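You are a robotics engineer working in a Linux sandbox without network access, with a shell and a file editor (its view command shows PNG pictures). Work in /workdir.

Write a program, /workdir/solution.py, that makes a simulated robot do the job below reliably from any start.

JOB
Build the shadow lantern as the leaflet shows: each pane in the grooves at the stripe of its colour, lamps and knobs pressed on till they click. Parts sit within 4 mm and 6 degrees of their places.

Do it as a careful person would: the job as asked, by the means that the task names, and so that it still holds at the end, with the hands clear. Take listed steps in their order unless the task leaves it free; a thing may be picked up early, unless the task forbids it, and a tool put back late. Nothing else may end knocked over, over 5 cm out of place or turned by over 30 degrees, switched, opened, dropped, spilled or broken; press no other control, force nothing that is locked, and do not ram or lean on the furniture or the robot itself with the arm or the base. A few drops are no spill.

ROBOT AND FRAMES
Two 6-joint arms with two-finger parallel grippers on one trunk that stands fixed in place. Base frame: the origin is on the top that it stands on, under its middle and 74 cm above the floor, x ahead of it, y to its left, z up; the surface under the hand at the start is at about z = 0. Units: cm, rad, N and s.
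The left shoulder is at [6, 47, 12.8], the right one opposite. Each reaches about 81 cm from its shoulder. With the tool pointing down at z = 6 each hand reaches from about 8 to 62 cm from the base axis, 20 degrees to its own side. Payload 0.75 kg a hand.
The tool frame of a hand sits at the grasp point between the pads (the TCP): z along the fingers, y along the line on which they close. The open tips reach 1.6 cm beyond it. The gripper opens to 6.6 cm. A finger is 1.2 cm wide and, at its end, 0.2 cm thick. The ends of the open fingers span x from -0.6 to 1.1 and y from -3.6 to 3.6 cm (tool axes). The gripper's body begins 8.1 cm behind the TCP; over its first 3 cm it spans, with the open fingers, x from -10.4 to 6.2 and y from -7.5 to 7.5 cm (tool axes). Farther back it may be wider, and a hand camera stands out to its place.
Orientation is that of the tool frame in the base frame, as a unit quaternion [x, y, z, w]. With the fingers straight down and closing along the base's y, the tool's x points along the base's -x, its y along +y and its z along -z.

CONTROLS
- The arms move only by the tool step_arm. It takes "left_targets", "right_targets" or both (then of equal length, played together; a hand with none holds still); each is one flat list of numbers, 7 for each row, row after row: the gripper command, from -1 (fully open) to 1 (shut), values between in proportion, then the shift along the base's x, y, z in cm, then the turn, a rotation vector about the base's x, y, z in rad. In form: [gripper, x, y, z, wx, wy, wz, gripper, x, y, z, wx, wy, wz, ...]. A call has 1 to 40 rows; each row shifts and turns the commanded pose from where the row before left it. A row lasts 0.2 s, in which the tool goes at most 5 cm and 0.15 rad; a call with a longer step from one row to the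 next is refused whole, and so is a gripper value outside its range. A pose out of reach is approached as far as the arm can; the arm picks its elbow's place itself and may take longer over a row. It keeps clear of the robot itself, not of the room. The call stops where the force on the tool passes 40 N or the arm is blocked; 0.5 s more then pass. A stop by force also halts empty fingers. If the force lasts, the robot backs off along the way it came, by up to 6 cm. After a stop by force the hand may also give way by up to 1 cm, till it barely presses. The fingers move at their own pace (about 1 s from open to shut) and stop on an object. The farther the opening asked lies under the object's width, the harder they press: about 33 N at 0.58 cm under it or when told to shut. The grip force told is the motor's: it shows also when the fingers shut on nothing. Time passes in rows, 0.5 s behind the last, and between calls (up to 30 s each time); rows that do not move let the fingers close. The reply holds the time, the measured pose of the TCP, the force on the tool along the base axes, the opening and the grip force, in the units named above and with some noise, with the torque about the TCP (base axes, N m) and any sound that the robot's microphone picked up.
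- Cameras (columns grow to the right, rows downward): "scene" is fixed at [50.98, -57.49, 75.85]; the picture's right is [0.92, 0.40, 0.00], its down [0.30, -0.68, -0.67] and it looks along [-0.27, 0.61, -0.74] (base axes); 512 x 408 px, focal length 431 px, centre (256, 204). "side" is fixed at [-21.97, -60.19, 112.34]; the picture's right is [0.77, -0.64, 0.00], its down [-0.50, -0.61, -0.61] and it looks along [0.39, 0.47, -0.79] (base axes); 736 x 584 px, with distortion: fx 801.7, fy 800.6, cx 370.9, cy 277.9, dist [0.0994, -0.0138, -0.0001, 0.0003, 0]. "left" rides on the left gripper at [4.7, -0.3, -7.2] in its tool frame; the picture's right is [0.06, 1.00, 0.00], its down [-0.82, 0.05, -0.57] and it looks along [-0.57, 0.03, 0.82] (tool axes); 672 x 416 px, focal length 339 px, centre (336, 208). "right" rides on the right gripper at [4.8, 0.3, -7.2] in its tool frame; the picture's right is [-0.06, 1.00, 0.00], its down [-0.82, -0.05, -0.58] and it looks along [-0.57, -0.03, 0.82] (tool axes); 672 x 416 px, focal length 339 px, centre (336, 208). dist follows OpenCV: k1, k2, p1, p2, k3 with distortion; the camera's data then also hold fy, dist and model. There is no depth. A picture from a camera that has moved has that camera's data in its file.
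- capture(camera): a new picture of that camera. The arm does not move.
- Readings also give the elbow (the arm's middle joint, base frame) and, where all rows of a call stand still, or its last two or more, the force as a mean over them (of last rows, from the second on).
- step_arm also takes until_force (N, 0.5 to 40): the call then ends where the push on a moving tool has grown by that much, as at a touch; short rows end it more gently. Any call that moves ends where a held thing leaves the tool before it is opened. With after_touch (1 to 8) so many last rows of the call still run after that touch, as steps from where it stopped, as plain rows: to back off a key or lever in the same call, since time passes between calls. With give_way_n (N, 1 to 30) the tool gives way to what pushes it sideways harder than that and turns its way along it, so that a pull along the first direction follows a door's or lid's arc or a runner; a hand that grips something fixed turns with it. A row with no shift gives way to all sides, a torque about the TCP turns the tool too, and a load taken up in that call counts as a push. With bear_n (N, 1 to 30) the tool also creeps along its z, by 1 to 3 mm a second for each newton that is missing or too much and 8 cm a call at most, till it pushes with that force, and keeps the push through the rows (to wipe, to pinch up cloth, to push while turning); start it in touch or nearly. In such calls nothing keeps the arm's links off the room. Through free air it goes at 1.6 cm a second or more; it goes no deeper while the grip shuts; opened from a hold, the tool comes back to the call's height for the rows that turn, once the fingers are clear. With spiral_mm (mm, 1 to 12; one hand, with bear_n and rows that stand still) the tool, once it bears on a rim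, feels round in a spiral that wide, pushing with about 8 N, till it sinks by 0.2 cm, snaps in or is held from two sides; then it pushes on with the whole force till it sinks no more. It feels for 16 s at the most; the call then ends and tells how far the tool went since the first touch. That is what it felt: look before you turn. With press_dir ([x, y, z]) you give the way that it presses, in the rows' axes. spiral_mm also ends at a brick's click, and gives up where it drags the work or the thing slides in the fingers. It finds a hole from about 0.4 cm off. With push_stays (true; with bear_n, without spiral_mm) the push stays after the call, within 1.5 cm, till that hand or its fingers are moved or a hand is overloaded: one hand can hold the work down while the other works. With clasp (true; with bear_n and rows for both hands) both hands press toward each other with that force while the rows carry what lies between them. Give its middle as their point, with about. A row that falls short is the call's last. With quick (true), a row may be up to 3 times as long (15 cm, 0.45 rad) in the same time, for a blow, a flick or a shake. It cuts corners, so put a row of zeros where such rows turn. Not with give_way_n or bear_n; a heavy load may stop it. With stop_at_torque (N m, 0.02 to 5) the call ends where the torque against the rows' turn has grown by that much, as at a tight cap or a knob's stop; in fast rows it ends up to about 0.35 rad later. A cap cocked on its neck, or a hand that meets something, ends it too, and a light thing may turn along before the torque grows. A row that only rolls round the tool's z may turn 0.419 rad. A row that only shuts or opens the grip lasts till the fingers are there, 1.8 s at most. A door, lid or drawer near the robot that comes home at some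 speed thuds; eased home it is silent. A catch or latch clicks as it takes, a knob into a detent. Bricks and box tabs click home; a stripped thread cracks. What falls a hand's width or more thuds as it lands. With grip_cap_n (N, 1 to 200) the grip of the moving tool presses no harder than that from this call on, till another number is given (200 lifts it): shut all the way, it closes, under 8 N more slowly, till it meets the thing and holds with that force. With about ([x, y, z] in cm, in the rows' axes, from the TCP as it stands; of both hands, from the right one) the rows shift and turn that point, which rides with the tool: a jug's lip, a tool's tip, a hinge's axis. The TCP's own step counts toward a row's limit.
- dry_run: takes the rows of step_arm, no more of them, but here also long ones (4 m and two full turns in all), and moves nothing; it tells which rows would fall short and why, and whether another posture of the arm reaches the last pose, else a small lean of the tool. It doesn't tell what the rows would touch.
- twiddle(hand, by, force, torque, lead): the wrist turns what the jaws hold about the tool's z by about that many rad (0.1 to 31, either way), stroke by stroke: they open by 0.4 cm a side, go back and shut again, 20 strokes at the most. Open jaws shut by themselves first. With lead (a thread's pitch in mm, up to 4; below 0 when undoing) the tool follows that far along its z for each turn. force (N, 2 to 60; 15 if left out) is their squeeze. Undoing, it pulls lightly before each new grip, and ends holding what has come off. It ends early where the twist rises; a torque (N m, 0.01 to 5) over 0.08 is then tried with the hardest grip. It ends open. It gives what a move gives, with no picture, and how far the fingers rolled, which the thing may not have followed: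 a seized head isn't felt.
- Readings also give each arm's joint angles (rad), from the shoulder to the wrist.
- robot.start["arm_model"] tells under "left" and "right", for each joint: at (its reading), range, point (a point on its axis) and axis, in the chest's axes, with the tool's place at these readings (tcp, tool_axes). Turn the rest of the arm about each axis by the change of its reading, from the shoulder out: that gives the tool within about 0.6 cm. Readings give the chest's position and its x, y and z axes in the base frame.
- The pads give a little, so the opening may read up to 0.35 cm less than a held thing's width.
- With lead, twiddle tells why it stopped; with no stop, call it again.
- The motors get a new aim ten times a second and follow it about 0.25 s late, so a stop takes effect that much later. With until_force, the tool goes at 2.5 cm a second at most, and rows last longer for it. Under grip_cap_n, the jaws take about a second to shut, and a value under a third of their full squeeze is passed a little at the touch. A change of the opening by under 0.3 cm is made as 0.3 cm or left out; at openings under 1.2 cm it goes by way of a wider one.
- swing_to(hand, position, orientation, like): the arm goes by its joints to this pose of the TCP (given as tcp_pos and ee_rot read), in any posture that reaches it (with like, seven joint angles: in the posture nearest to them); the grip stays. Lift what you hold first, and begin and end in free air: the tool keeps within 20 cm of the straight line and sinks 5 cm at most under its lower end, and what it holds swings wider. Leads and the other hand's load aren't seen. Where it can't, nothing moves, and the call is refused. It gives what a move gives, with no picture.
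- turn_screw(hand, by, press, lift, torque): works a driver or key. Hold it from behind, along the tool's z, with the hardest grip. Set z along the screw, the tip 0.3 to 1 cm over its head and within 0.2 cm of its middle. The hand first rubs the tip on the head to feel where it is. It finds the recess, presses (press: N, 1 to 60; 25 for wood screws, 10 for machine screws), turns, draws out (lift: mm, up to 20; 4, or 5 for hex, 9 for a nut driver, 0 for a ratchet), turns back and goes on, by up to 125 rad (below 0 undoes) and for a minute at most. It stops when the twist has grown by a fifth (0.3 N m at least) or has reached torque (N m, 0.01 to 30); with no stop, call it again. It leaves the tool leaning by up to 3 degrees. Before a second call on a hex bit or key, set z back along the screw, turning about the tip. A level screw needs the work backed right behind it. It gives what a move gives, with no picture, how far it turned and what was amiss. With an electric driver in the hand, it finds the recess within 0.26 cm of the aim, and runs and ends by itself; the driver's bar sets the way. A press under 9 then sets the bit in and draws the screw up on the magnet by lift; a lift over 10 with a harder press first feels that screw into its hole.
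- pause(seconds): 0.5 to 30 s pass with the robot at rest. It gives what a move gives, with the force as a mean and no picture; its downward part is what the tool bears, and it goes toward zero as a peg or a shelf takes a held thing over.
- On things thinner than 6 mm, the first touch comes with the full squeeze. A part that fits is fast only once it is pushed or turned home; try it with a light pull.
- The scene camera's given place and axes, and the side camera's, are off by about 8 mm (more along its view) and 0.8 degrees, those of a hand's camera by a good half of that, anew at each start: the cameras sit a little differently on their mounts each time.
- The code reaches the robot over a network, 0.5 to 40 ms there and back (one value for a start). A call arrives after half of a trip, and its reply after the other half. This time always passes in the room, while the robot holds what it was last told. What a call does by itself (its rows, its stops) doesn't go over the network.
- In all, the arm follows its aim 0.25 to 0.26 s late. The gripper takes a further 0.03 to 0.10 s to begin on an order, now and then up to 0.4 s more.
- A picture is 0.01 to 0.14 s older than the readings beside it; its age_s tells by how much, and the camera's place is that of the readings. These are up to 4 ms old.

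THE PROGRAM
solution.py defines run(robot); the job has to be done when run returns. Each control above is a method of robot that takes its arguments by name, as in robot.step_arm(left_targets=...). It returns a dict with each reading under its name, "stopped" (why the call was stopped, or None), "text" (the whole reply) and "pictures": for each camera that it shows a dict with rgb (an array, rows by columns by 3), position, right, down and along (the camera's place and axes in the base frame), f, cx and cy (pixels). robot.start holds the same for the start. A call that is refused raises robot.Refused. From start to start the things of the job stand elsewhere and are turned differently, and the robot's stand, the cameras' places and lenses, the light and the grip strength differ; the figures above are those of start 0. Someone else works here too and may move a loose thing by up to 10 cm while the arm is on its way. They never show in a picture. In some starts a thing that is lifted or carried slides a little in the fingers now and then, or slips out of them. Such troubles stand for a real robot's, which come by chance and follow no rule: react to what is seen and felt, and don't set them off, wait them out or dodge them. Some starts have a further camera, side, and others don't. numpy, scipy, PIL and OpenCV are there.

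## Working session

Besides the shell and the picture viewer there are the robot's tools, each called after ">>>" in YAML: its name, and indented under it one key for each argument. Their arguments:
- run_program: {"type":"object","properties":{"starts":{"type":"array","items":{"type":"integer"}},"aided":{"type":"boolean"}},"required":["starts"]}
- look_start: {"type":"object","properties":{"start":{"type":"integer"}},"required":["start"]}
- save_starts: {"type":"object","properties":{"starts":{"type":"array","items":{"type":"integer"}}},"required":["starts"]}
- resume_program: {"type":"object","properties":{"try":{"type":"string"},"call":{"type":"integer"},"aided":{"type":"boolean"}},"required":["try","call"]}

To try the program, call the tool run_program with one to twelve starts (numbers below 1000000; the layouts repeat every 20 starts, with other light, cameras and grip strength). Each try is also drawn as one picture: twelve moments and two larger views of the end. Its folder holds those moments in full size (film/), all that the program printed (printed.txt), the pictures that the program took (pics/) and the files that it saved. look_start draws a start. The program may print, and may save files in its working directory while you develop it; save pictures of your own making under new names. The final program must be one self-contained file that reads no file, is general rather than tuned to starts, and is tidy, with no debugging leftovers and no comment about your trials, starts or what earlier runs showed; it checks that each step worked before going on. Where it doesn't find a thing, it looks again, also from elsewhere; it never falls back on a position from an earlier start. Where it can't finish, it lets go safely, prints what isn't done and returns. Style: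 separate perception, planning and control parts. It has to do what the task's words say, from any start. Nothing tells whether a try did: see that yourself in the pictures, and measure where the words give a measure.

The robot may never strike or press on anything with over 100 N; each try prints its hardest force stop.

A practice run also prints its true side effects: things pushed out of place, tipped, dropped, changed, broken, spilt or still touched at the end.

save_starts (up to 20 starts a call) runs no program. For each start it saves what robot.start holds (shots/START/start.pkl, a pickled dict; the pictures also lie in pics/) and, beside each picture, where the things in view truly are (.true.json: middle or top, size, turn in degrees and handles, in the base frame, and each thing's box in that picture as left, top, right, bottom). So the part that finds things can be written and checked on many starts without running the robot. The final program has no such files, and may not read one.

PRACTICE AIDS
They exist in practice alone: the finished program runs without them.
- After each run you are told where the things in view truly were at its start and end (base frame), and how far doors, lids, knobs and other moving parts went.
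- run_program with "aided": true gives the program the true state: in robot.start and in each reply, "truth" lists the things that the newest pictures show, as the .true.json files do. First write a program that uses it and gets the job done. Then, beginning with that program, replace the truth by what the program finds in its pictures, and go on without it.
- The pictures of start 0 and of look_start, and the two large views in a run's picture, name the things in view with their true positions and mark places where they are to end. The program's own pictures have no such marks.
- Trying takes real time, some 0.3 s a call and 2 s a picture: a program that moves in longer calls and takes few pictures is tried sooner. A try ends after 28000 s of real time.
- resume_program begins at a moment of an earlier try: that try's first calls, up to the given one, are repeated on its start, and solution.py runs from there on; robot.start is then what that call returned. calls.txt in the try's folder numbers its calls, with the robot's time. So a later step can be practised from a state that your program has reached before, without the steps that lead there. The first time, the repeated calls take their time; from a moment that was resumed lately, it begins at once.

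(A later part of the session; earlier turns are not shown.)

```bash
cd /workdir && cat src/a_geometry.py src/b_shapes.py src/c_parts.py
```

```text
import copy
import heapq
import itertools
from dataclasses import dataclass, replace
from functools import lru_cache, partial

import cv2
import numpy as np
from scipy.spatial import ConvexHull
from scipy.spatial.transform import Rotation

# ======================================================================================
# Geometry: rigid transforms are 4 x 4 matrices; lengths are in cm, angles in rad
# ======================================================================================

DEG = np.pi / 180
UP = np.array([0.0, 0.0, 1.0])


def rot(vector):
    return cv2.Rodrigues(np.asarray(vector, float))[0]


def rot_z(angle):
    c, s = np.cos(angle), np.sin(angle)
    return np.array([[c, -s, 0], [s, c, 0], [0, 0, 1]])


def rot_y(angle):
    c, s = np.cos(angle), np.sin(angle)
    return np.array([[c, 0, s], [0, 1, 0], [-s, 0, c]])


def rotvec(R):
    return Rotation.from_matrix(R).as_rotvec()


def rigid(R=None, p=(0, 0, 0)):
    T = np.eye(4)
    T[:3, :3] = np.eye(3) if R is None else R
    T[:3, 3] = p
    return T


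def upright(x=0.0, y=0.0, z=0.0, yaw=0.0):
    return rigid(rot_z(yaw), (x, y, z))


def inverse(T):
    return rigid(T[:3, :3].T, -T[:3, :3].T @ T[:3, 3])


def apply(T, points):
    return np.asarray(points, float) @ T[:3, :3].T + T[:3, 3]


def nudged(T, twist):
    """T shifted and turned in its own axes."""
    return T @ rigid(rot(twist[3:]), twist[:3])


def twist_between(A, B):
    """The twist that takes A to B, in A's axes."""
    D = inverse(A) @ B
    return np.r_[D[:3, 3], rotvec(D[:3, :3])]


def shifted(T, shift):
    """T shifted in its parent's axes."""
    return rigid(None, shift) @ T


def yaw_of(T):
    return np.arctan2(T[1, 0] - T[0, 1], T[0, 0] + T[1, 1])


def lean_of(T):
    return np.arccos(np.clip(T[2, 2], -1, 1))


def wrapped(angle, period=2 * np.pi):
    return (angle + period / 2) % period - period / 2


def unit(v):
    v = np.asarray(v, float)
    return v / (np.linalg.norm(v, axis=-1, keepdims=True) + 1e-12)


def heading(azimuth):
    return np.array([np.cos(azimuth), np.sin(azimuth), 0.0])


def adjoint(T):
    """Turns a twist in T's own axes into the same motion in its parent's."""
    R, (x, y, z) = T[:3, :3], T[:3, 3]
    return np.block([[R, np.array([[0, -z, y], [z, 0, -x], [-y, x, 0]]) @ R], [np.zeros((3, 3)), R]])


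class Solid:
    """The convex hull of up to 24 points."""

    def __init__(self, points):
        hull = ConvexHull(np.array(points, float))
        self.corners = hull.points[hull.vertices]
        self.planes = hull.equations[np.unique(hull.equations.round(5), axis=0, return_index=True)[1]]
        on = np.abs(self.corners @ self.planes[:, :3].T + self.planes[:, 3]) < 1e-4
        ends = np.argwhere(np.triu(on.astype(int) @ on.T >= 2, 1))
        edges = self.corners[ends[:, 0]] - self.corners[ends[:, 1]]
        self.edges = self._distinct(edges[np.argsort(-np.linalg.norm(edges, axis=1))], 5)
        self.normals = self._distinct(self.planes[:, :3], 9)

    @staticmethod
    def _distinct(ways, count):
        ways = unit(ways)
        return np.resize(ways[~np.triu(np.abs(ways @ ways.T) > 0.999, 1).any(0)], (count, 3))


class Hull:
    """Several solids, stacked for distance queries."""

    def __init__(self, corners, normals, edges):
        self.corners, self.normals, self.edges = corners, normals, edges
        self.low, self.high = corners.min(1), corners.max(1)

    @classmethod
    def of(cls, solids):
        return cls(np.array([np.resize(s.corners, (24, 3)) for s in solids]),
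                   np.array([s.normals for s in solids]), np.array([s.edges for s in solids]))

    @classmethod
    def joined(cls, hulls):
        return cls(*(np.concatenate([getattr(h, name) for h in hulls]) for name in ("corners", "normals", "edges")))

    def at(self, T):
        return Hull(apply(T, self.corners), self.normals @ T[:3, :3].T, self.edges @ T[:3, :3].T)

    def distance(self, other, limit):
        """The gap to another hull by separating axes; gaps over the limit read as the limit."""
        apart = np.maximum(self.low[:, None] - other.high, other.low - self.high[:, None])
        i, j = np.nonzero(apart.max(2) < limit)
        if not len(i):
            return limit
        skew = np.cross(self.edges[i][:, :, None], other.edges[j][:, None]).reshape(len(i), -1, 3)
        axes = np.concatenate([self.normals[i], other.normals[j], unit(skew + 1e-9)], 1).transpose(0, 2, 1)
        a, b = self.corners[i] @ axes, other.corners[j] @ axes
        gaps = np.maximum(a.min(1) - b.max(1), b.min(1) - a.max(1)).max(1)
        return min(limit, np.maximum(gaps, np.linalg.norm(apart[i, j].clip(0), axis=1) - 9 * (gaps < 0)).min())




# ======================================================================================
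# Perception 1: shapes, as sampled edges and convex solids
# ======================================================================================

# How the inner side of an edge differs from the outer one, as weights on log R, G, B.
ANY, BRIGHT, DARK, RED, YELLOW, WARM = range(6)
CONTRASTS = np.array([[0, 0, 0], [1.4, 0.9, 0], [-1.4, -0.9, 0], [3, -3, 0], [1, 2, -3], [3, 0, -3]], np.float32)
EDGE_STEP = 0.2


class Shape:
    """Edges that show in pictures, and convex solids that hide what lies behind them."""

    def __init__(self, glossy=False):
        self.glossy, self.scale = glossy, np.ones(3)
        self.rows, self.cones, self.solids = [], [], []

    def _edge(self, at, along, inward, face_a, face_b, kind, length):
        columns = [np.broadcast_to(np.asarray(c, float), np.shape(at)) for c in (at, along, inward, face_a, face_b)]
        self.rows.append(np.c_[np.hstack(columns), np.full(len(at), kind), np.full(len(at), length / len(at))])

    def line(self, a, b, face_a, face_b, kind, inward=None, step=EDGE_STEP):
        """An edge between two faces, seen where it is an outline; with one face, a marking."""
        a, b = np.array(a, float), np.array(b, float)
        length = np.linalg.norm(b - a)
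        count = max(2, round(length / step))
        trim = min(0.1 / length, 0.2)
        at = a + np.linspace(trim, 1 - trim, count)[:, None] * (b - a)
        inward = -np.add(face_a, face_b) if inward is None else inward
        self._edge(at, unit(b - a), inward, face_a, face_b, kind, length)

    def patch(self, corners, face, kind, step=EDGE_STEP):
        corners = np.array(corners, float)
        for a, b in zip(corners, np.roll(corners, -1, 0)):
            self.line(a, b, face, face, kind, corners.mean(0) - (a + b) / 2, step)

    def flat_patch(self, x, y, z, half_x, half_y, kind):
        self.patch([(x + i * half_x, y + j * half_y, z) for i, j in ((1, 1), (-1, 1), (-1, -1), (1, -1))], UP, kind)

    def ring(self, x, y, z, radius, face_a, face_b, kind, inward=None):
        """A level circle; its faces are given as (outward, upward) normals."""
        count = int(np.clip(round(radius * 6) * 6, 18, 90))
        angle = np.arange(count) * 2 * np.pi / count
        out = np.c_[np.cos(angle), np.sin(angle), 0 * angle]
        a, b = (face[0] * out + face[1] * UP for face in (face_a, face_b))
        if inward is None:
            inward = -out if np.allclose(face_a, face_b) else -(a + b)
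        self._edge((x, y, z) + radius * out, np.cross(UP, out), inward, a, b, kind, 2 * np.pi * radius)

    def spot(self, x, y, z, radius, kind):
        self.ring(x, y, z, radius, (0, 1), (0, 1), kind)

    def band(self, low, high, radius, kind):
        for z, inward in ((low, UP), (high, -UP)):
            self.ring(0, 0, z, radius, (1, 0), (1, 0), kind, inward)

    def solid(self, points):
        self.solids.append(Solid(points))

    def box(self, low, high, kind=None, opaque=True, step=EDGE_STEP):
        ends = np.array([low, high], float)
        if opaque:
            self.solid(list(itertools.product(*ends.T)))
        if kind is None:
            return
        for axis, i, j in itertools.product(range(3), (0, 1), (0, 1)):
            u, v = (axis + 1) % 3, (axis + 2) % 3
            a = ends[0].copy()
            a[u], a[v] = ends[i, u], ends[j, v]
            b = a.copy()
            b[axis] = ends[1, axis]
            self.line(a, b, np.eye(3)[u] * (2 * i - 1), np.eye(3)[v] * (2 * j - 1), kind, step=step)

    def turned(self, profile, kind, x=0.0, y=0.0, opaque=True):
        """A convex body of revolution with flat ends; the profile lists (radius, z) upward."""
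        profile = np.array(profile, float)
        slopes = np.diff(profile, axis=0)
        faces = [(0, -1), *unit(np.c_[slopes[:, 1], -slopes[:, 0]]), (0, 1)]
        if kind is not None:
            for (radius, z), below, above in zip(profile, faces, faces[1:]):
                self.ring(x, y, z, radius, below, above, kind)
            self.cones += [(x, y, a, b, face, kind) for a, b, face in zip(profile, profile[1:], faces[1:])]
        if opaque:
            around = [1.04 * heading(k * np.pi / 4) for k in range(8)]
            self.solid([(x, y, z) + radius * way for radius, z in profile for way in around])

    def done(self):
        self.rows = np.vstack(self.rows) if self.rows else np.zeros((0, 17))
        self.corners = np.vstack([solid.corners for solid in self.solids])
        self.hull = Hull.of(self.solids)
        return self

    @classmethod
    def joined(cls, placed):
        """One shape made of others, each upright in its place."""
        whole = cls()
        for shape, T in placed:
            ways = shape.rows[:, 3:15].reshape(-1, 3) @ T[:3, :3].T
            whole.rows.append(np.c_[apply(T, shape.rows[:, :3]), ways.reshape(-1, 12), shape.rows[:, 15:]])
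            whole.cones += [(*apply(T, (x, y, 0))[:2], a + (0, T[2, 3]), b + (0, T[2, 3]), *rest)
                            for x, y, a, b, *rest in shape.cones]
            whole.solids += [Solid(apply(T, solid.corners)) for solid in shape.solids]
        return whole.done()

    def outline(self, eye):
        """Rows of (point, tangent, inward, kind, length) and whether each faces the eye."""
        rows, eye = self.rows, eye / self.scale
        sight = unit(eye - rows[:, :3])
        a, b = (rows[:, 9:12] * sight).sum(1), (rows[:, 12:15] * sight).sum(1)
        marking = (rows[:, 9:12] == rows[:, 12:15]).all(1)
        grazing = 0.2 if self.glossy else 0.03
        parts = [rows[:, [0, 1, 2, 3, 4, 5, 6, 7, 8, 15, 16]]]
        shown = [np.where(marking, a > 0.12, (np.minimum(a, b) < 0) & (np.maximum(a, b) > grazing))]
        for x, y, low, high, face, kind in self.cones:
            to_eye = eye - (x, y, low[1])
            cosine = (face[0] * low[0] - face[1] * to_eye[2]) / (face[0] * np.hypot(*to_eye[:2]) + 1e-9)
            length = np.linalg.norm(high - low)
            count = max(2, round(length / EDGE_STEP))
            radius, z = (low + ((np.arange(count) + 0.5) / count)[:, None] * (high - low)).T
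            for side in (1, -1):
                out = heading(np.arctan2(to_eye[1], to_eye[0]) + side * np.arccos(np.clip(cosine, -1, 1)))
                at = (x, y, 0) + np.outer(radius, out) + np.outer(z, UP)
                rest = np.r_[unit(at[-1] - at[0]), -out, kind, length / count]
                parts.append(np.c_[at, np.tile(rest, (count, 1))])
                shown.append(np.full(count, abs(cosine) < 0.95))
        return np.vstack(parts) * np.r_[self.scale, np.ones(8)], np.concatenate(shown)

    def squashed(self, share):
        """The shape pressed along its y to that share of its width."""
        shape = copy.copy(self)
        shape.scale = np.array([1 + D["sx"] * (1 - share), share, 1])
        return shape


# ======================================================================================
# Perception 2: the kit and the gripper
# ======================================================================================

D = dict(k0=0.6, kz0=0.62, kz1=1.02, kz2=1.55, k3=0.58, kz3=2.08, kz4=2.45, h=2.4, b0=0.18, s0=5.600, s1=6.760, sl=3.650, c=4.910, w=0.920, px=1.760, bz=2.78, br=0.730, pz=3.800, pr=0.290, pt=0.200, hr=0.600, lr=0.705, lz=1.240, lb=0.680, lz2=2.350, lr3=0.350, lz3=2.760, wr=2.81, wh=1.02, wb=0.700, wo=0.270, whh=1.000, dr=2.92, dh=6.400, db=0.800, dt=7.000, do=0.3, d1=0.42, d2=5.61, dw=0.38, sx=0.2, sg=0.12, sr=0.600, sz=10.600, sp=0.200, st=12.800, ow=0.877, oz=12.680, og=0.225, op=0.300, opz=14.520, ot=14.850, otr=0.100, aw=4.35, ah=10.72, at=0.145, ay=2.43, az=3.755, ad=1.08, ar=0.81, sc=0.3, fw=6.060, fi=3.900, fh=0.780, fr=0.355, fc=4.900, kr=0.755, kz=0.450, kb=0.850, kc=1.200, rx=9.000, ry=5.400, rz=2.600, qx=1.610, qy=9.770, qz=2.400, bw=1.390, bh=2.450, tx0=-15.000, tx1=15.000, ty0=-12.500, ty1=12.500, tz=1.200)


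def base_shape(D=D):
    shape = Shape(glossy=True)
    h = D["h"]
    shape.box((-7, -7, D["b0"]), (7, 7, h), DARK, step=0.3)
    for s in (1, -1):
        shape.flat_patch(s * (D["s0"] + D["s1"]) / 2, 0, h, (D["s1"] - D["s0"]) / 2, D["sl"], YELLOW)
        shape.flat_patch(0, s * (D["s0"] + D["s1"]) / 2, h, D["sl"], (D["s1"] - D["s0"]) / 2, RED)
        for t in (1, -1):
            shape.flat_patch(s * D["c"], t * D["c"], h, D["w"], D["w"], DARK)
        shape.turned([(D["br"], h), (D["br"], D["bz"])], BRIGHT, s * D["px"])
        shape.turned([(D["pr"], D["bz"]), (D["pr"], D["pz"])], None, s * D["px"])
    shape.spot(0, 0, h, D["hr"], DARK)
    return shape.done()


def lamp_shape(D=D):
    shape = Shape()
    shape.turned([(D["lr"], 0), (D["lr"], D["lz"])], ANY)
    shape.turned([(D["lb"], D["lz"]), (D["lb"], D["lz2"]), (0.58, 2.6), (D["lr3"], D["lz3"])], BRIGHT)
    return shape.done()


def wheel_shape(D=D):
    shape = Shape()
    shape.turned([(D["wr"], 0), (D["wr"], D["wh"])], YELLOW)
    shape.spot(0, 0, D["wh"], D["wb"], ANY)
    return shape.done()


def drum_shape(D=D):
    shape = Shape()
    shape.turned([(D["dr"], 0), (D["dr"], D["dh"])], ANY)
    shape.band(D["d1"], D["d1"] + D["dw"], D["dr"], RED)
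    shape.band(D["d2"], D["d2"] + D["dw"], D["dr"], RED)
    shape.turned([(D["db"], D["dh"]), (D["db"], D["dt"])], ANY)
    shape.spot(0, 0, D["dt"], D["do"], DARK)
    return shape.done()


def spindle_shape(D=D):
    shape = Shape()
    shape.turned([(D["sr"] - 0.12, 0), (D["sr"], 0.12), (D["sr"], D["sz"])], ANY)
    shape.turned([(D["sp"], D["sz"]), (D["sp"], D["st"])], ANY)
    return shape.done()


def post_shape(D=D):
    shape = Shape(glossy=True)
    w = D["ow"]
    shape.box((-w, -w, 0), (w, w, D["oz"]), RED)
    for k, side in itertools.product(range(4), (1, -1)):
        out, across = heading(k * np.pi / 2), side * heading((k + 1) * np.pi / 2)
        foot = w * out + D["og"] * across
        shape.line(foot + 1.9 * UP, foot + D["oz"] * UP, out - 0.0 * across, out - 0.0 * across, BRIGHT, across, 0.4)
    shape.turned([(D["op"], D["oz"]), (D["op"], D["opz"]), (D["otr"], D["ot"])], ANY)
    return shape.done()


def pane_shape(kind, print_kind, D=D):
    shape = Shape()
    shape.box((-D["at"], -D["aw"], 0), (D["at"], D["aw"], D["ah"]), kind)
    blossoms = [(0, 0, 1, 30)] + [(y * D["ay"], z * D["az"], D["sc"], 15) for y, z in itertools.product((1, -1), repeat=2)]
    for (y, z, scale, count), side in itertools.product(blossoms, (1, -1)):
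        angle = np.arange(count) * 2 * np.pi / count
        off = wrapped(angle, 2 * np.pi / 5)
        radius = scale * (D["ad"] * np.cos(off) + np.sqrt(D["ar"] ** 2 - (D["ad"] * np.sin(off)) ** 2))
        outline = np.c_[0 * angle, radius * np.sin(angle), radius * np.cos(angle)] + (side * D["at"], y, z + D["ah"] / 2)
        shape.patch(outline, (side, 0, 0), print_kind)
    return shape.done()


def frame_shape(D=D):
    shape = Shape(glossy=True)
    w, i, h = D["fw"], D["fi"], D["fh"]
    shape.box((-w, -w, 0), (w, w, h), RED, opaque=False)
    for k in range(4):
        R = rot_z(k * np.pi / 2)
        out = R[:, 0]
        shape.solid([R @ p for p in itertools.product((i, w), (-w, w), (0, h))])
        shape.line(R @ (i, -i, h), R @ (i, i, h), UP, -out, RED)
        shape.line(R @ (i, -i, 0), R @ (i, i, 0), -UP, -out, RED)
        shape.spot(*R @ (D["fc"], D["fc"], h), D["fr"], DARK)
    return shape.done()


def knob_shape(D=D):
    shape = Shape()
    shape.turned([(D["kr"], 0), (D["kr"], D["kz"])], YELLOW)
    shape.turned([(D["k0"], D["kz0"]), (D["kb"], D["kz1"]), (D["kb"], D["kz2"]), (D["k3"], D["kz3"]), (0.1, D["kz4"])], YELLOW, opaque=False)
    shape.turned([(0.78, 0.7), (0.78, 1.8), (0.2, 2.45)], None)
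    return shape.done()


def block_shape(x, y, z):
    shape = Shape()
    shape.box((-x, -y, 0), (x, y, z), ANY, step=0.4)
    return shape.done()


def finger_shape(side):
    """A finger in the tool's frame, with its tip's inner face at y = 0."""
    shape = Shape()
    flip = np.array([1, side, 1])
    near, far = np.array([0.92, 0, 1.7]) * flip, np.array([-0.06, 0, 1.7]) * flip
    facing = unit((1, 0, -1.5))
    shape.line(near, far, facing, facing, DARK, -UP + side * np.array([0, 1, 0]), 0.1)
    shape.line(far, (-1.79, 0.476, -2.9) * flip, facing, facing, DARK, (0, side, 0))
    shape.line((0.92, 0.181, 1.7) * flip, (1.444, 1.31, -0.9) * flip, facing, facing, DARK, (0, -side, -1))
    shape.solid(np.array([(0.92, 0, 1.7), (-0.06, 0, 1.7), (0.92, 0.18, 1.7), (-0.06, 0.18, 1.7),
                          (2.12, 0.6, -4.2), (2.12, 2.8, -4.2), (-2.28, 0.6, -4.2), (-2.28, 2.8, -4.2)]) * flip)
    shape.box(*np.sort(np.array([(-2.4, 0.2, -7.4), (2.4, 2.9, -3.9)]) * flip, 0))
    return shape.done()


def boxes_shape(*boxes):
    shape = Shape()
    for low, high in boxes:
        shape.box(low, high)
    return shape.done()


FINGERS = {side: finger_shape(side) for side in (1, -1)}
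PALM = boxes_shape(((-2.2, -7.6, -10), (2.2, 7.6, -7.0)), ((-2.8, -2.9, -22.5), (3.2, 2.9, -10)),
                   ((2, -1.7, -9.8), (6.3, 1.7, -6.6)), ((-10.6, -2.6, -14.5), (-2.8, 2.6, -9.3)))
FOREARM = boxes_shape(((-2.8, -3.2, -33), (2.8, 3.2, 2)))
ELBOW = boxes_shape(((-8, -5.2, -8), (2.5, 5.2, 2.5)))
```

```bash
cd /workdir && cat src/d_fitting.py src/e_kit.py
```

```text
# ======================================================================================
# Perception 3: one joint belief about all poses, corrected by the edges in pictures
# ======================================================================================

class Pose:
    """A link in a chain of rigid transforms."""

    def __init__(self, T):
        self.T = self.mean = T


def composed(chain):
    T = np.eye(4)
    for pose in chain:
        T = T @ pose.T
    return T


def spread(shift, rise, lean, turn):
    """Standard deviations for a pose whose z is upright: cm, cm, degrees, degrees."""
    return np.array([shift, shift, rise, lean * DEG, lean * DEG, turn * DEG])


class Belief:
    """The uncertain poses, with the joint covariance of their twists."""

    def __init__(self):
        self.poses, self.cov = [], np.zeros((0, 0))

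    def _span(self, pose):
        return 6 * self.poses.index(pose) + np.arange(6)

    def add(self, T, deviations):
        self.poses.append(Pose(T))
        self.cov = np.pad(self.cov, (0, 6))
        self.loosen(self.poses[-1], deviations)
        return self.poses[-1]

    def drop(self, pose):
        if pose in self.poses:
            span = self._span(pose)
            self.cov = np.delete(np.delete(self.cov, span, 0), span, 1)
            self.poses.remove(pose)

    def loosen(self, pose, deviations):
        span = self._span(pose)
        self.cov[span, span] += np.square(deviations)

    def sensitivity(self, viewer, chain):
        """How a chain's end moves against a viewer's, in its own axes, with all the twists."""
        result = np.zeros((6, len(self.cov)))
        from_world = inverse(composed(chain))
        for poses, sign in ((chain, 1), (viewer, -1)):
            T = from_world
            for pose in poses:
                T = T @ pose.T
                if pose in self.poses:
                    result[:, self._span(pose)] += sign * adjoint(T)
        return result

    def try_out(self, twists):
        for pose, twist in zip(self.poses, np.reshape(twists, (-1, 6))):
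            pose.T = nudged(pose.mean, twist)

    def revert(self):
        for pose in self.poses:
            pose.T = pose.mean

    def accept(self, fit):
        self.try_out(fit.twists)
        self.cov = self.informed(fit.information)
        for pose in self.poses:
            pose.mean = pose.T

    def informed(self, information):
        cov = np.linalg.solve(np.eye(len(self.cov)) + self.cov @ information, self.cov)
        return (cov + cov.T) / 2


class Item:
    """A shape at the end of a chain of poses. It is fitted, or it only hides others."""

    def __init__(self, shape, chain, fitted=True, margin=0.1, owner=None):
        self.shape, self.chain, self.fitted, self.margin, self.owner = shape, tuple(chain), fitted, margin, owner

    @property
    def T(self):
        return composed(self.chain)


class Shot:
    """A picture, the chain of poses that leads to its camera, and the items it may show."""

    def __init__(self, picture, chain, items=()):
        self.rgb = None
        if "rgb" in picture:
            self.rgb = np.asarray(picture["rgb"], np.float32)
            self.log = np.log(cv2.GaussianBlur(self.rgb, (0, 0), 1.3) + 14)
        self.focal, self.centre = picture["f"], np.array([picture["cx"], picture["cy"]]) - 0.5
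        self.size = 2 * self.centre + 1
        self.chain, self.items = tuple(chain), list(items)
        self.freeze()

    def freeze(self):
        """Notes where the camera and the items are by the present poses."""
        self.T = composed(self.chain)
        self.placed = {item: inverse(self.T) @ item.T for item in self.items}

    def pixels(self, seen):
        return seen[..., :2] / np.maximum(seen[..., 2:], 1e-3) * self.focal + self.centre

    def project(self, points):
        return self.pixels(apply(inverse(self.T), points))

    def inside(self, pixels, border=3):
        return ((pixels > border) & (pixels < self.size - 1 - border)).all(-1)

    def hidden(self, seen, owner=None):
        """Which of these points, in the camera's frame, lie behind some item."""
        result, ways = np.zeros(len(seen), bool), unit(seen)
        for item, T in self.placed.items():
            low, high = item.shape.hull.low.min(0), item.shape.hull.high.max(0)
            middle, bound = apply(T, (low + high) / 2), np.linalg.norm(high - low) / 2 + item.margin
            near = np.flatnonzero(~result & (middle @ middle - (ways @ middle) ** 2 < bound ** 2))
            rays, eye = seen[near] @ T[:3, :3], -T[:3, 3] @ T[:3, :3]
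            for solid in item.shape.solids if len(near) else ():
                planes = solid.planes
                room = (-0.05 if item is owner else item.margin) - planes[:, 3] - planes[:, :3] @ eye
                speed = rays @ planes[:, :3].T + 1e-12
                when = room / speed
                enter = np.where(speed < 0, when, 0).max(1)
                result[near[enter < np.where(speed > 0, when, 1).min(1).clip(max=1)]] = True
        return result


def sample(image, points):
    points = np.asarray(points, np.float32)
    return cv2.remap(image, points[..., 0], points[..., 1], cv2.INTER_LINEAR, borderMode=cv2.BORDER_REPLICATE)


class Contour:
    """The visible edge points of one item in one shot, and where the picture has them."""

    BIAS = np.array([0.35, 0.15, 0.15])  # px, common to all points: across the edges, rightward, downward

    def __init__(self, shot, item, gap=3.5, framed=True):
        self.shot, self.item = shot, item
        T = shot.placed[item]
        rows, shown = item.shape.outline(inverse(T)[:3, 3])
        seen = apply(T, rows[:, :3])
        pixel = shot.pixels(seen)
        along, inward = (shot.pixels(seen + 0.01 * rows[:, k:k + 3] @ T[:3, :3].T) - pixel for k in (3, 6))
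        length = np.linalg.norm(along, axis=1) * 100 * rows[:, 10]
        index = np.flatnonzero(shown & (seen[:, 2] > 2) & (shot.inside(pixel) | (not framed)))
        index = index[np.diff(np.cumsum(np.minimum(length[index], gap)) // gap, prepend=0) > 0]
        self.index = index = index[~shot.hidden(seen[index], item)]
        self.points, self.kind = rows[index, :3], rows[index, 9].astype(int)
        self.pixel, self.along = pixel[index], unit(along[index])
        normal = self.along[:, ::-1] * (1, -1)
        self.normal = normal * np.sign((normal * inward[index]).sum(1, keepdims=True) + 1e-12)
        self.target, self.quality = self.pixel, np.zeros(len(index))

    def __len__(self):
        return len(self.index)

    def contrast(self, inner, outer):
        """How well the log colours on both sides suit each point's kind, from -1 to 1."""
        change = inner - outer
        signed = (change @ CONTRASTS[self.kind][:, :, None])[..., 0]
        signed[self.kind == ANY] = 2 * np.linalg.norm(change[self.kind == ANY], axis=-1)
        return np.tanh(signed * 1.5)

    def support(self, at, span):
        """The contrast found with the points at these pixels, given as points x trials x 2."""
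        normal = span * self.normal[:, None]
        return self.contrast(sample(self.shot.log, at + normal), sample(self.shot.log, at - normal))

    def match(self, reach):
        """Finds the best edge across each point, within about reach pixels."""
        steps = np.arange(-np.ceil(reach) - 4, np.ceil(reach) + 5)
        across = self.pixel[:, None] + steps[:, None] * self.normal[:, None]
        colour = sum(sample(self.shot.rgb, across + k * self.along[:, None]) for k in (-1.5, -0.5, 0.5, 1.5)) / 4
        slope = np.linalg.norm(colour[:, 2:] - colour[:, :-2], axis=2) / 2
        before, peak, after = slope[:, :-2], slope[:, 1:-1], slope[:, 2:]
        log = np.log(colour + 14)
        quality = self.contrast(log[:, 3:-1] + log[:, 4:], log[:, 1:-3] + log[:, :-4]).clip(0)
        quality *= (peak >= before) & (peak > after)
        quality *= np.clip((peak - 2) / 5, 0, 1)
        place = steps[2:-2] + 0.5 * (before - after) / np.minimum(before - 2 * peak + after, -1e-6)
        best = (quality * np.sqrt(peak) * np.exp(-np.minimum((place / reach) ** 2, 30))).argmax(1)
        rows = np.arange(len(best))
        self.quality = quality[rows, best]
        self.target = self.pixel + (place[rows, best] * (self.quality > 0))[:, None] * self.normal

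    def flow(self):
        """The derivatives of the points' pixels by the item's twist."""
        T = self.shot.placed[self.item]
        seen = apply(T, self.points)
        lens = np.zeros((len(seen), 2, 3))
        lens[:, 0, 0] = lens[:, 1, 1] = 1
        lens[:, :, 2] = -seen[:, :2] / seen[:, 2:]
        lens = lens @ T[:3, :3] * (self.shot.focal / seen[:, 2, None, None])
        return np.concatenate([lens, np.cross(self.points[:, None], lens)], 2)

    def misses(self):
        return ((self.target - self.shot.pixels(apply(self.shot.placed[self.item], self.points))) * self.normal).sum(1)

    def evidence(self, weight):
        """The information on the item's twist and the pull on it, less what a bias would explain."""
        slope = np.c_[np.einsum("nj,njk->nk", self.normal, self.flow()), np.ones(len(self)), self.normal]
        both = slope.T @ (weight[:, None] * np.c_[slope, self.misses()])
        both = both[:6] - both[:6, 6:9] @ np.linalg.solve(both[6:, 6:9] + np.diag(self.BIAS ** -2), both[6:])
        return both[:, :6], both[:, 9]

    def hits(self):
        """For each point, how surely the picture has its edge where the fit puts it."""
        return np.minimum(self.quality * 2, 1) * (np.abs(self.misses()) < 1.4)


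def contours_of(shots, gap=3.5):
    for shot in shots:
        shot.freeze()
    found = [Contour(shot, item, gap) for shot in shots for item in shot.items if item.fitted]
    return [contour for contour in found if len(contour) > 3]


class Fit:
    """Finds the twists that lay the items' edges on those in the shots; the belief stays as it is."""

    def __init__(self, belief, shots, reaches=(6, 3.5, 2, 1.5), twists=None):
        self.twists = np.zeros(len(belief.cov)) if twists is None else twists
        belief.try_out(self.twists)
        for reach in reaches:
            self.contours = contours_of(shots)
            links = [belief.sensitivity(c.shot.chain, c.item.chain) for c in self.contours]
            for contour in self.contours:
                contour.match(reach)
            for scale in (reach, reach / 2, max(reach / 3, 0.6)):
                self._step(belief, links, scale)
                for shot in shots:
                    shot.freeze()
        self.hits = [contour.hits() for contour in self.contours]
        self.score = sum(hits.sum() for hits in self.hits) - self.strain
        belief.revert()

    def _step(self, belief, links, scale):
        count = len(self.twists)
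        self.information, pull = np.zeros((count, count)), np.zeros(count)
        for contour, link in zip(self.contours, links):
            weight = contour.quality / (1 + (contour.misses() / scale) ** 2) ** 1.5 / max(scale, 0.8) ** 2
            information, push = contour.evidence(weight)
            self.information += link.T @ information @ link
            pull += link.T @ push
        force = np.linalg.solve(np.eye(count) + self.information @ belief.cov, pull + self.information @ self.twists)
        self.twists = belief.cov @ force
        self.strain = force @ self.twists
        belief.try_out(self.twists)

    def share(self, *owners):
        """The share of these owners' visible edge points that were found, and their count."""
        hits = np.concatenate([[]] + [h for c, h in zip(self.contours, self.hits) if c.item.owner in owners])
        return (hits.mean() if len(hits) else 0.0), len(hits)


def search(belief, shots):
    """Like Fit, but first sweeps the poses over all that the belief allows."""
    contours = contours_of(shots, gap=8)
    if not contours:
        return Fit(belief, shots, (1.5,))
    values, vectors = np.linalg.eigh(belief.cov)
    root = vectors * np.sqrt(values.clip(0))
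    flows = [c.flow() @ (belief.sensitivity(c.shot.chain, c.item.chain) @ root) for c in contours]
    across = np.concatenate([np.einsum("nj,njk->nk", c.normal, flow) for c, flow in zip(contours, flows)])
    _, sizes, ways = np.linalg.svd(across / np.sqrt(len(across)), full_matrices=False)
    sizes, ways = sizes[:4], ways[:4]
    pitch = 2.2
    while np.prod(2 * (3 * sizes // pitch) + 1) > 9000:
        pitch *= 1.1
    grid = [np.arange(-(3 * size // pitch), 3 * size // pitch + 1) * pitch / max(size, 1e-6) for size in sizes]
    trials = np.array(list(itertools.product(*grid)))
    trials = trials[np.linalg.norm(trials, axis=1) < 3.3]
    support = -0.5 * np.square(trials).sum(1)
    for contour, flow in zip(contours, flows):
        at = contour.pixel[:, None] + (flow @ ways.T @ trials.T).transpose(0, 2, 1)
        support += (contour.support(at, max(2, pitch * 0.7)) * contour.shot.inside(at, 0)).sum(0)
    fits = []
    while len(fits) < 3 and np.isfinite(support.max()):
        k = support.argmax()
        fits.append(Fit(belief, shots, (max(5, pitch * 1.5), 3), root @ (ways.T @ trials[k])))
        taken = np.linalg.norm((trials - trials[k]) * sizes, axis=1) < 2.2 * pitch
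        support[taken | (support < 0.7 * support[k])] = -np.inf
    return Fit(belief, shots, (3, 2, 1.5), max(fits, key=lambda fit: fit.score).twists)


def search_with_jump(pose, deviations, belief, shots):
    """Like search, but where the shots speak for it, one pose is allowed to have jumped."""
    steady, cov = search(belief, shots), belief.cov.copy()
    belief.loosen(pose, deviations)
    jumped = search(belief, shots)
    print("      jump %.1f %.1f" % (steady.score, jumped.score), end="")  # DBG
    if jumped.score > steady.score + 7:
        return jumped
    belief.cov = cov
    return steady


def sweep(shots, shape, rest, period, area, pitch):
    """Where in the area a shape may be in its resting pose, by the shots' edges: (x, y, yaw), the best first."""
    reach = np.linalg.norm(apply(rest, shape.corners)[:, :2], axis=1).max()
    yaws = np.linspace(0, period, int(period * reach / pitch / 1.3) + 1, endpoint=False)
    tile = int(8 / pitch)
    xs, ys = (low + pitch * np.arange(-((low - high) // (pitch * tile)) * tile) for low, high in area)
    votes, counts = np.zeros((2, len(xs), len(ys), len(yaws)))
    for shot in shots:
        shot.freeze()
        rows, columns = np.mgrid[0:shot.size[1]:4, 0:shot.size[0]:4]
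        rays = np.dstack([(np.dstack([columns, rows]) - shot.centre) / shot.focal, np.ones(rows.shape)])
        clear = ~shot.hidden(rays.reshape(-1, 3) * 14).reshape(rows.shape)
        clear = np.pad(clear[1:-1, 1:-1], 1).astype(np.float32)
        alone = copy.copy(shot)
        for i, j in itertools.product(range(0, len(xs), tile), range(0, len(ys), tile)):
            spots = np.array(list(itertools.product(xs[i:i + tile], ys[j:j + tile], [0])))
            middle = spots.mean(0)
            depth = apply(inverse(shot.T), middle)[2]
            if not 8 < depth < 60 or not shot.inside(shot.project(middle), -(4 + reach / 2) * shot.focal / depth):
                continue
            shifts = ((spots - middle) @ shot.T[:3, :3]).astype(np.float32)
            for k, yaw in enumerate(yaws):
                item = Item(shape, [Pose(upright(*middle, yaw) @ rest)])
                alone.items = [item]
                alone.freeze()
                contour = Contour(alone, item, max(0.25, reach / 6) * shot.focal / depth, framed=False)
                if len(contour) < 4:
                    continue
                at = shot.pixels(apply(alone.placed[item], contour.points).astype(np.float32)[:, None] + shifts)
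                shown = sample(clear, at / 4)
                support = contour.support(at, max(2.0, 0.7 * pitch * shot.focal / depth))
                votes[i:i + tile, j:j + tile, k] += (support * shown).mean(0).reshape(tile, tile)
                counts[i:i + tile, j:j + tile, k] += shown.mean(0).reshape(tile, tile)
    score = votes / (counts + 0.6)
    for _ in range(12):
        i, j, k = np.unravel_index(score.argmax(), score.shape)
        if score[i, j, k] < 0.15:
            return
        yield xs[i], ys[j], yaws[k], score[i, j, k]
        near = np.hypot(*np.meshgrid(xs - xs[i], ys - ys[j], indexing="ij")) < max(1.0, reach / 4)
        score[near[:, :, None] & (np.abs(wrapped(yaws - yaws[k], period or 1)) < 15 * DEG)] = 0


# ======================================================================================
# The kit: how each kind of part rests, is held and is seated
# ======================================================================================

TRAY = 0.4
DECK = 2.4
CORNER = 4.91


@dataclass(eq=False)
class Kind:
    name: str
    shape: Shape
    hand: str
    period: float        # the turn that leaves it the same; 0 for a round part
    rest: float          # the height of its foot as the kit comes
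    lift: float = 0      # how far it must rise to come free
    width: float = 0     # between the pads
    pinches: tuple = ()  # (x, y, z, azimuth) of the points where it may be held
    tip: float = 0       # the height of the point that finds the seat
    entry: float = 0     # how far over its seat it first meets the rim
    clear: float = 0     # how far over its seat it may come in from the side
    squeeze: float = 200
    soft: bool = False   # it gives in the grip
    press: float = 0     # the most that its click may take, in N
    host: object = None  # the kind of part that it is set on, if not the base
    span: float = 0      # from its axis to the points that must find the seat

    @property
    def opening(self):
        return min(OPEN, self.width + 1.6)

    @property
    def release(self):
        return min(OPEN, self.width + 1.0)

    @property
    def home(self):
        """How far over its seat it may seem to stop, before any pressing, and yet be in."""
        return 0.45 if self.press else 0.3

    @property
    def lying(self):
        """Its pose on the table when it has fallen over, about its middle."""
        return rigid(rot_y(np.pi / 2), (-self.shape.corners[:, 2].max() / 2, 0, self.width / 2))

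    @property
    def lever(self):
        return abs(self.pinches[0][2] - self.tip) + self.span

    @property
    def grip_doubt(self):
        """How far it may sit from its planned place between the pads; a long part pivots more easily."""
        return np.array([0.15, 0.04, 0.15, 0.008, 0.008 + 0.003 * self.lever, 0.008])

    @property
    def gauge(self):
        """Turns a twist of the part into errors in cm that matter at its seat."""
        sway = adjoint(rigid(None, -self.tip * UP))
        return np.diag([1, 1, 0.3, 1.0, 1.0, self.span]) @ sway


BASE = Kind("base", base_shape(), "right", np.pi, 0)
LAMP = Kind("lamp", lamp_shape(), "right", 0, TRAY, 2.0, 1.4, ((0, 0, 1.6, 0),), 0, 0.93, 2.6, press=45)
SPINDLE = Kind("spindle", spindle_shape(), "right", 0, 0.7, 3.2, 1.2, ((0, 0, 9.4, 0),), 0, 1.72, 6.2)
DRUM = Kind("drum", drum_shape(), "right", 0, TRAY, 2.0, 5.8, ((0, 0, 5.2, 0),), 6.4, 2.0, 9.6, squeeze=8, soft=True, host=SPINDLE)
WHEEL = Kind("vane wheel", wheel_shape(), "right", 0, 1.2, 2.0, 5.6, ((0, 0, 0.6, 0),), 0, 1.4, 3.0, squeeze=8, host=SPINDLE)
POST = Kind("post", post_shape(), "left", np.pi / 2, 0.7, 3.2, 1.76, ((0, 0, 11.2, 0), (0, 0, 11.9, 0)), 0, 1.71, 3.4, span=0.9)
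PANE_PINCHES = tuple((0, y, 9.6, np.pi / 2) for y in (0, 1.5, -1.5))
RED_PANE = Kind("red pane", pane_shape(RED, BRIGHT), "right", np.pi, 0.7, 3.4, 0.3, PANE_PINCHES, 0, 10.9, 14.2, span=4.3, host=POST)
YELLOW_PANE = replace(RED_PANE, name="yellow pane", shape=pane_shape(YELLOW, DARK))
FRAME = Kind("top frame", frame_shape(), "left", np.pi / 2, 1.15, 2.5, 2.16,
             ((-4.98, 0, 0.5, np.pi / 2), (4.98, 0, 0.5, np.pi / 2)), 0, 2.03, 3.5, span=6.9, host=POST)
KNOB = Kind("knob", knob_shape(), "left", 0, TRAY, 3.5, 1.7, ((0, 0, 1.35, 0),), 0, 1.28, 2.7, press=45, host=POST)

CORNERS = [(x * CORNER, y * CORNER) for x, y in itertools.product((1, -1), repeat=2)]

# The leaflet's steps in their order: each lists kinds of parts with their seats on the base.
LEAFLET = [
    [(LAMP, upright(x, 0, 2.87)) for x in (1.76, -1.76)],
    [(SPINDLE, upright(z=0.68))],
    [(DRUM, upright(z=5.08))],
    [(WHEEL, upright(z=12.08))],
    [(POST, upright(x, y, 0.69)) for x, y in CORNERS],
    [((YELLOW_PANE, RED_PANE)[k % 2], upright(yaw=k * np.pi / 2) @ upright(CORNER, 0, 2.5)) for k in range(4)],
    [(FRAME, upright(z=13.47))],
    [(KNOB, upright(x, y, 14.22)) for x, y in CORNERS],
]


@dataclass(eq=False)
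class Stand:
    """A wooden block that holds parts upright in a row of slots."""
    name: str
    shape: Shape
    hand: str
    period: float
    kinds: tuple
    slots: list
    filler: Shape  # what any of its parts looks like
    pinches = ()

    def filled(self):
        whole = Shape.joined([(self.shape, np.eye(4))] + [(self.filler, slot) for slot in self.slots])
        return Kind(self.name, whole, self.hand, self.period, TRAY)


ROW = [upright(x, 0, 0.3) for x in (-7.5, -2.5, 2.5, 7.5)]
PANE_RACK = Stand("pane rack", block_shape(9, 5.4, 2.2), "right", np.pi, (RED_PANE, YELLOW_PANE), ROW, pane_shape(WARM, ANY))
POST_RACK = Stand("post rack", block_shape(9.77, 1.61, 2.0), "left", np.pi, (POST,), ROW, POST.shape)
SPINDLE_BLOCK = Stand("spindle block", block_shape(1.39, 1.39, 2.05), "right", np.pi / 2, (SPINDLE,), [upright(z=0.3)], SPINDLE.shape)
```

```bash
cd /workdir && cat src/f_arm.py src/g_scene.py
```

```text
# ======================================================================================
# Kinematics: the arm as its motors read it, and as it truly stands
# ======================================================================================

SHOULDERS = {"left": np.array([6, 47, 12.8]), "right": np.array([6, -47, 12.8])}
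UPPER_ARM, LOWER_ARM, HAND = np.array([5.955, 0, 30]), 30.0, 19.97
# The swing stops short, so that the right arm can always fold back past the cabinet.
JOINT_LOW = np.array([-2.9, -1.7, 0.5, -2.0, 0.25, -2.9])
JOINT_HIGH = np.array([1.78, 1.17, 2.8, 2.0, 2.1, 2.9])
DOWN = np.diag([-1.0, 1.0, -1.0])
OPEN = 6.6

# How far each link may truly lie from its nominal place, shoulder to tool: cm, then rad.
LINK_ERRORS = np.array([[0.4, 0.3, 0.12, 0.004, 0.01, 0.02], [0.1, 0.05, 0.05, 0.002, 0.02, 0.002],
                        [0.15, 0.05, 0.1, 0.002, 0.025, 0.002], [0.1, 0.05, 0.1, 0.002, 0.003, 0.05],
                        [0.03, 0.03, 0.03, 0.002, 0.035, 0.002], [0.03, 0.03, 0.03, 0.002, 0.002, 0.04],
                        [0.1, 0.05, 0.1, 0.004, 0.005, 0.002]])
MOUNT_ERROR = np.array([0.4, 0.4, 0.4, 0.008, 0.008, 0.008])
READING_ERROR = np.array([0.02, 0.02, 0.02, 0.0006, 0.0006, 0.0006])
POSE_NOISE, JOINT_NOISE = np.repeat([0.01, 0.001], 3), 0.00055
MIRROR = {"left": np.array([-1, 1, 1, -1, 1, -1]), "right": np.ones(6)}


def links(hand, q):
    return [rigid(None, SHOULDERS[hand]), rigid(rot_z(q[0])), rigid(rot_y(q[1]), rot_y(q[1]) @ UPPER_ARM),
            rigid(rot_y(q[2]), rot_y(q[2]) @ UP * LOWER_ARM), rigid(rot_z(q[3])), rigid(rot_y(q[4])),
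            rigid(rot_z(q[5]), HAND * UP)]


def forward(hand, q):
    return np.linalg.multi_dot(links(hand, q))


def backward(hand, T):
    """The joint angles for a pose, with the elbow up; None where it is out of reach."""
    wrist = T[:3, 3] - HAND * T[:3, 2] - SHOULDERS[hand]
    upper, crook = np.linalg.norm(UPPER_ARM), np.arctan2(UPPER_ARM[0], UPPER_ARM[2])
    cosine = (wrist @ wrist - upper ** 2 - LOWER_ARM ** 2) / (2 * upper * LOWER_ARM)
    if abs(cosine) > 1:
        return None
    bend, swing = np.arccos(cosine), np.arctan2(wrist[1], wrist[0])
    pitch = (np.arctan2(np.hypot(*wrist[:2]), wrist[2]) - crook
             - np.arctan2(LOWER_ARM * np.sin(bend), upper + LOWER_ARM * cosine))
    M = (rot_z(swing) @ rot_y(pitch + bend + crook)).T @ T[:3, :3]
    return np.array([swing, pitch, bend + crook, np.arctan2(M[1, 2], M[0, 2]), np.arccos(np.clip(M[2, 2], -1, 1)),
                     np.arctan2(M[2, 1], -M[2, 0])])


def within_range(q):
    return (q > JOINT_LOW).all() and (q < JOINT_HIGH).all()


def jacobian(hand, q, point):
    """The motion of a point on the tool (3 rows) and the tool's turn (3 rows) with each joint."""
    frames = list(itertools.accumulate(links(hand, q), np.matmul))
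    axes = np.array([frame[:3, k] for frame, k in zip(frames, (2, 1, 1, 2, 1, 2))])
    return np.r_[np.cross(axes, point - np.array([frame[:3, 3] for frame in frames[:6]])).T, axes.T]


def read_pose(reply, hand):
    return rigid(Rotation.from_quat(reply[hand + "_ee_rot"]).as_matrix(), reply[hand + "_tcp_pos"])


def read_joints(reply, hand):
    """The joint angles that best suit both their own rounded readings and the tool's pose."""
    q = np.delete(reply[hand + "_joint angles"], 2) * MIRROR[hand]
    read, nominal = read_pose(reply, hand), forward(hand, q)
    miss = np.r_[read[:3, 3] - nominal[:3, 3], rotvec(read[:3, :3] @ nominal[:3, :3].T)] / POSE_NOISE
    slope = jacobian(hand, q, nominal[:3, 3]) / POSE_NOISE[:, None]
    return q + np.linalg.solve(slope.T @ slope + np.eye(6) / JOINT_NOISE ** 2, slope.T @ miss)


def camera_pose(picture):
    axes = np.array([picture["right"], picture["down"], picture["along"]]).T
    return rigid(Rotation.from_matrix(axes).as_matrix(), picture["position"])


def tool_turn(azimuth, tilt):
    """The fingers lean from straight down toward the azimuth, with the camera behind them."""
    return rot_z(azimuth) @ rot_y(-tilt) @ DOWN


class Arm:
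    """What is known of one arm: its readings, the errors of its links and its camera's mount."""

    def __init__(self, hand, belief, start):
        self.hand, self.belief = hand, belief
        self.errors = [belief.add(np.eye(4), deviations) for deviations in LINK_ERRORS]
        picture = start["pictures"][hand]
        self.lens = {key: picture[key] for key in ("f", "cx", "cy")}
        self.nominal_mount = inverse(read_pose(start, hand)) @ camera_pose(picture)
        self.mount = belief.add(self.nominal_mount, MOUNT_ERROR)
        self.jitters, self.noted, self.trail = [], None, []
        self.read(start)

    def read(self, reply):
        self.q = read_joints(reply, self.hand)
        self.gap = reply[self.hand + "_finger_gap"]
        self.force = np.array(reply[self.hand + "_ft_force"])

    def chain(self, q=None):
        nominal = links(self.hand, self.q if q is None else q)
        return tuple(pose for link, error in zip(nominal, self.errors) for pose in (Pose(link), error))

    def stance(self):
        """The chain for the present readings, with their small error as an uncertain pose."""
        if self.noted is None or np.abs(self.q - self.noted[0]).max() > 0.0025:
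            self.jitters.append(self.belief.add(np.eye(4), READING_ERROR))
            if len(self.jitters) > 6:
                self.belief.drop(self.jitters.pop(0))
            self.noted = self.q, self.chain() + (self.jitters[-1],)
        return self.noted[1]

    def pose(self, q=None):
        return composed(self.chain(q))

    def joints_for(self, T):
        """The readings at which the tool truly has this pose; None where it cannot."""
        nominal = shifted(T, 2 * unit(SHOULDERS[self.hand] - T[:3, 3]))
        for _ in range(3):
            q = backward(self.hand, nominal)
            if q is None:
                return None
            nominal = T @ inverse(self.pose(q)) @ nominal
        q = backward(self.hand, nominal)
        return q if q is not None and within_range(q) else None

    def items(self, chain, own_view):
        fingers = [Item(shape, chain + (Pose(upright(y=side * self.gap / 2)),), False, 0.12, self)
                   for side, shape in FINGERS.items()]
        return fingers if own_view else fingers + [Item(PALM, chain, False, 0.3), Item(FOREARM, chain[:8], False, 0.3)]


# ======================================================================================
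# Perception 4: the scene, and finding things in it
# ======================================================================================

AREAS = {"base": ((10, 42), (-14, 10)), "right": ((7, 47), (-48, -8)), "left": ((7, 47), (-2, 42))}
STRIPES = np.array(list(itertools.product((-6.18, 6.18), np.linspace(-3, 3, 7), [DECK + 0.12])))
PANE_MARGINS = np.array(list(itertools.product((-0.26, 0.26), (-1.3, -0.7, 0, 0.7, 1.3), (8.4, 8.8, 9.2))))
SEEN = 0.55  # the share of a thing's edges that must be found for it to count as seen


class Thing:
    """Something that stands on the table, sits on another thing or is held by an arm."""

    def __init__(self, kind):
        self.kind, self.parent, self.pose, self.offset = kind, None, None, None

    @property
    def held(self):
        return isinstance(self.parent, Arm)

    def chain(self, stances=None):
        if self.held:
            above = stances[self.parent] if stances else self.parent.chain()
        else:
            above = self.parent.chain(stances) if self.parent else ()
        return above + (self.pose, self.offset)

    @property
    def T(self):
        return composed(self.chain())

    @property
    def shape(self):
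        if self.held and self.kind.soft:
            return self.kind.shape.squashed((self.parent.gap + D["sg"]) / self.kind.width)
        return self.kind.shape

    @property
    def on_parent(self):
        return self.pose.T @ self.offset.T

    @property
    def middle(self):
        corners = self.kind.shape.corners
        return apply(self.T, (corners.min(0) + corners.max(0)) / 2)

    def hull(self):
        return self.kind.shape.hull.at(self.T)


class Scene:
    """All that is known of the arms and the things."""

    def __init__(self, robot):
        self.robot, self.belief = robot, Belief()
        self.arms = {hand: Arm(hand, self.belief, robot.start) for hand in SHOULDERS}
        self.things, self.base, self.surveyed, self.depth = [], None, False, 36

    def other(self, arm):
        return next(other for other in self.arms.values() if other is not arm)

    def on(self, parent):
        return [thing for thing in self.things if thing.parent is parent]

    def put(self, thing, T, deviations, parent=None, offset=np.eye(4)):
        """Enters a thing at an uncertain pose on its parent, followed by a fixed offset."""
        self.belief.drop(thing.pose)
        thing.parent, thing.pose, thing.offset = parent, self.belief.add(T, deviations), Pose(offset)
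        if thing not in self.things:
            self.things.append(thing)
        return thing

    def forget(self, thing):
        for child in self.on(thing):
            self.forget(child)
        self.belief.drop(thing.pose)
        self.things.remove(thing)

    def photograph(self, arm):
        picture = self.robot.capture(camera=arm.hand)["pictures"][arm.hand]
        arm.q = backward(arm.hand, camera_pose(picture) @ inverse(arm.nominal_mount))
        return self._shot(picture, arm, {each: each.stance() for each in self.arms.values()})

    def imagine(self, arm, q):
        """The shot, without a picture, that an arm would take in some posture."""
        other = self.other(arm)
        return self._shot(arm.lens, arm, {arm: arm.chain(q), other: other.stance()})

    def _shot(self, picture, arm, stances):
        shot = Shot(picture, stances[arm] + (arm.mount,))
        shot.arm, shot.stances = arm, stances
        shot.bodies = [item for each, chain in stances.items() for item in each.items(chain, each is arm)]
        return shot

    def stage(self, shots, subjects):
        """Fills the shots with all that is known; the subjects (things, or an arm for its fingers) are fitted."""
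        for shot in shots:
            shot.items = shot.bodies + [Item(t.shape, t.chain(shot.stances), owner=t) for t in self.things]
            for item in shot.items:
                item.fitted = item.owner in subjects

    def study(self, shots, subjects, method=Fit):
        """Corrects the belief by the subjects that are seen. Gives each one's share of found edges and their count."""
        subjects, found = list(subjects), {}
        while subjects:
            self.stage(shots, subjects)
            fit = method(self.belief, shots)
            found.update({subject: fit.share(subject) for subject in subjects})
            doubtful = [subject for subject in subjects if found[subject][1] and found[subject][0] < SEEN]
            if not doubtful:
                self.belief.accept(fit)
                break
            subjects.remove(min(doubtful, key=found.get))
        return found

    def vacant(self, hull, allowed=0.3):
        return all(hull.distance(thing.hull(), 1) > -allowed for thing in self.things)

    def find(self, kind, shots, area, count=1, slack=0.5, rest=None):
        """Looks for free things of a kind, as the kit comes or in another resting pose; enters the sure ones."""
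        self.stage(shots, ())
        doubt = spread(slack, *((0.06, 0.3) if rest is None else (0.25, 3)), 4 * slack * bool(kind.period))
        rest, found = upright(z=kind.rest) if rest is None else rest, []
        pitch = 0.3 if np.ptp(kind.shape.corners, axis=0).max() < 4 else 0.45
        for x, y, yaw, _ in sweep(shots, kind.shape, rest, kind.period, area, pitch):
            if len(found) < count and self.vacant(kind.shape.hull.at(upright(x, y, 0, yaw) @ rest)):
                thing = self.put(Thing(kind), upright(x, y, 0, yaw), doubt, None, rest)
                share, points = self.study(shots, [thing], search)[thing]
                print("   ", kind.name, np.round([x, y], 1), round(_, 2), round(share, 2), points)  # DBG
                if share >= SEEN and points >= 12:
                    found.append(thing)
                else:
                    self.forget(thing)
        return found

    def relocate(self, thing, shots, reach):
        """Looks near its last place for a thing that was moved or fell, with all that is on it; says if found."""
        family, level = [thing] + self.on(thing), upright(z=TRAY / 2)
        shape = Shape.joined([(thing.shape, np.eye(4))] + [(part.shape, part.on_parent) for part in family[1:]])
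        ways = [(level, 2 * np.pi if family[1:] else thing.kind.period)]
        if thing.kind.pinches and thing.kind.width < shape.corners[:, 2].max():
            ways.append((level @ thing.kind.lying, 2 * np.pi))
        area = [(middle - reach, middle + reach) for middle in thing.middle[:2]]
        self.things = [other for other in self.things if other not in family]
        matches = []
        for rest, period in ways:
            for double in self.find(Kind(thing.kind.name, shape, thing.kind.hand, period, 0), shots, area, rest=rest):
                share, points = self.study(shots, [double])[double]
                matches.append((share, double.pose.T, rest))
                self.forget(double)
        self.things += family
        if matches:
            _, T, rest = max(matches, key=lambda match: match[0])
            self.put(thing, T, spread(0.3, 0.15, 1.5, 2), None, rest)
            self.study(shots, family)
        return bool(matches)

    def find_stand(self, stand, shots, area):
        """Looks for a stand and enters it with the parts in its slots."""
        holder = next(iter(self.find(stand.filled(), shots, area)), None)
        if holder:
            holder.kind = stand
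            parts = [self.put(Thing(stand.kinds[0]), slot, spread(0.06, 0.04, 1, 1), holder) for slot in stand.slots]
            if len(stand.kinds) > 1:
                parts.sort(key=lambda part: self.yellowness(part, PANE_MARGINS, shots))
                print("      ", [round(self.yellowness(part, PANE_MARGINS, shots), 2) for part in parts])  # DBG
                for part in parts[len(parts) // 2:]:
                    part.kind = stand.kinds[1]
            found = self.study(shots, parts)
            print("      ", [(p.kind.name, np.round(v, 2)) for p, v in found.items()])  # DBG
        return holder

    def find_base(self, shots):
        """Looks for the base and makes sure that its yellow stripes lie along its x."""
        self.base = base = next(iter(self.find(BASE, shots, AREAS["base"], slack=1.0)), None)
        if base: print("    stripes", self.yellowness(base, STRIPES, shots), self.yellowness(base, STRIPES[:, [1, 0, 2]], shots))  # DBG
        if base and self.yellowness(base, STRIPES, shots) < self.yellowness(base, STRIPES[:, [1, 0, 2]], shots):
            self.put(base, base.T @ upright(yaw=np.pi / 2), spread(1.0, 0.06, 0.3, 4))
            self.study(shots, [base])
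        return base

    def yellowness(self, thing, points, shots):
        """How yellow rather than red a thing looks behind these points just off its surface."""
        self.stage(shots, ())
        values = []
        for shot in shots:
            shot.freeze()
            seen = apply(inverse(shot.T) @ thing.T, points)
            pixels = shot.pixels(seen)
            values += list((sample(shot.log, pixels[None])[0] @ (-1, 1, 0))[shot.inside(pixels) & ~shot.hidden(seen)])
        return np.median(values or [0])
```

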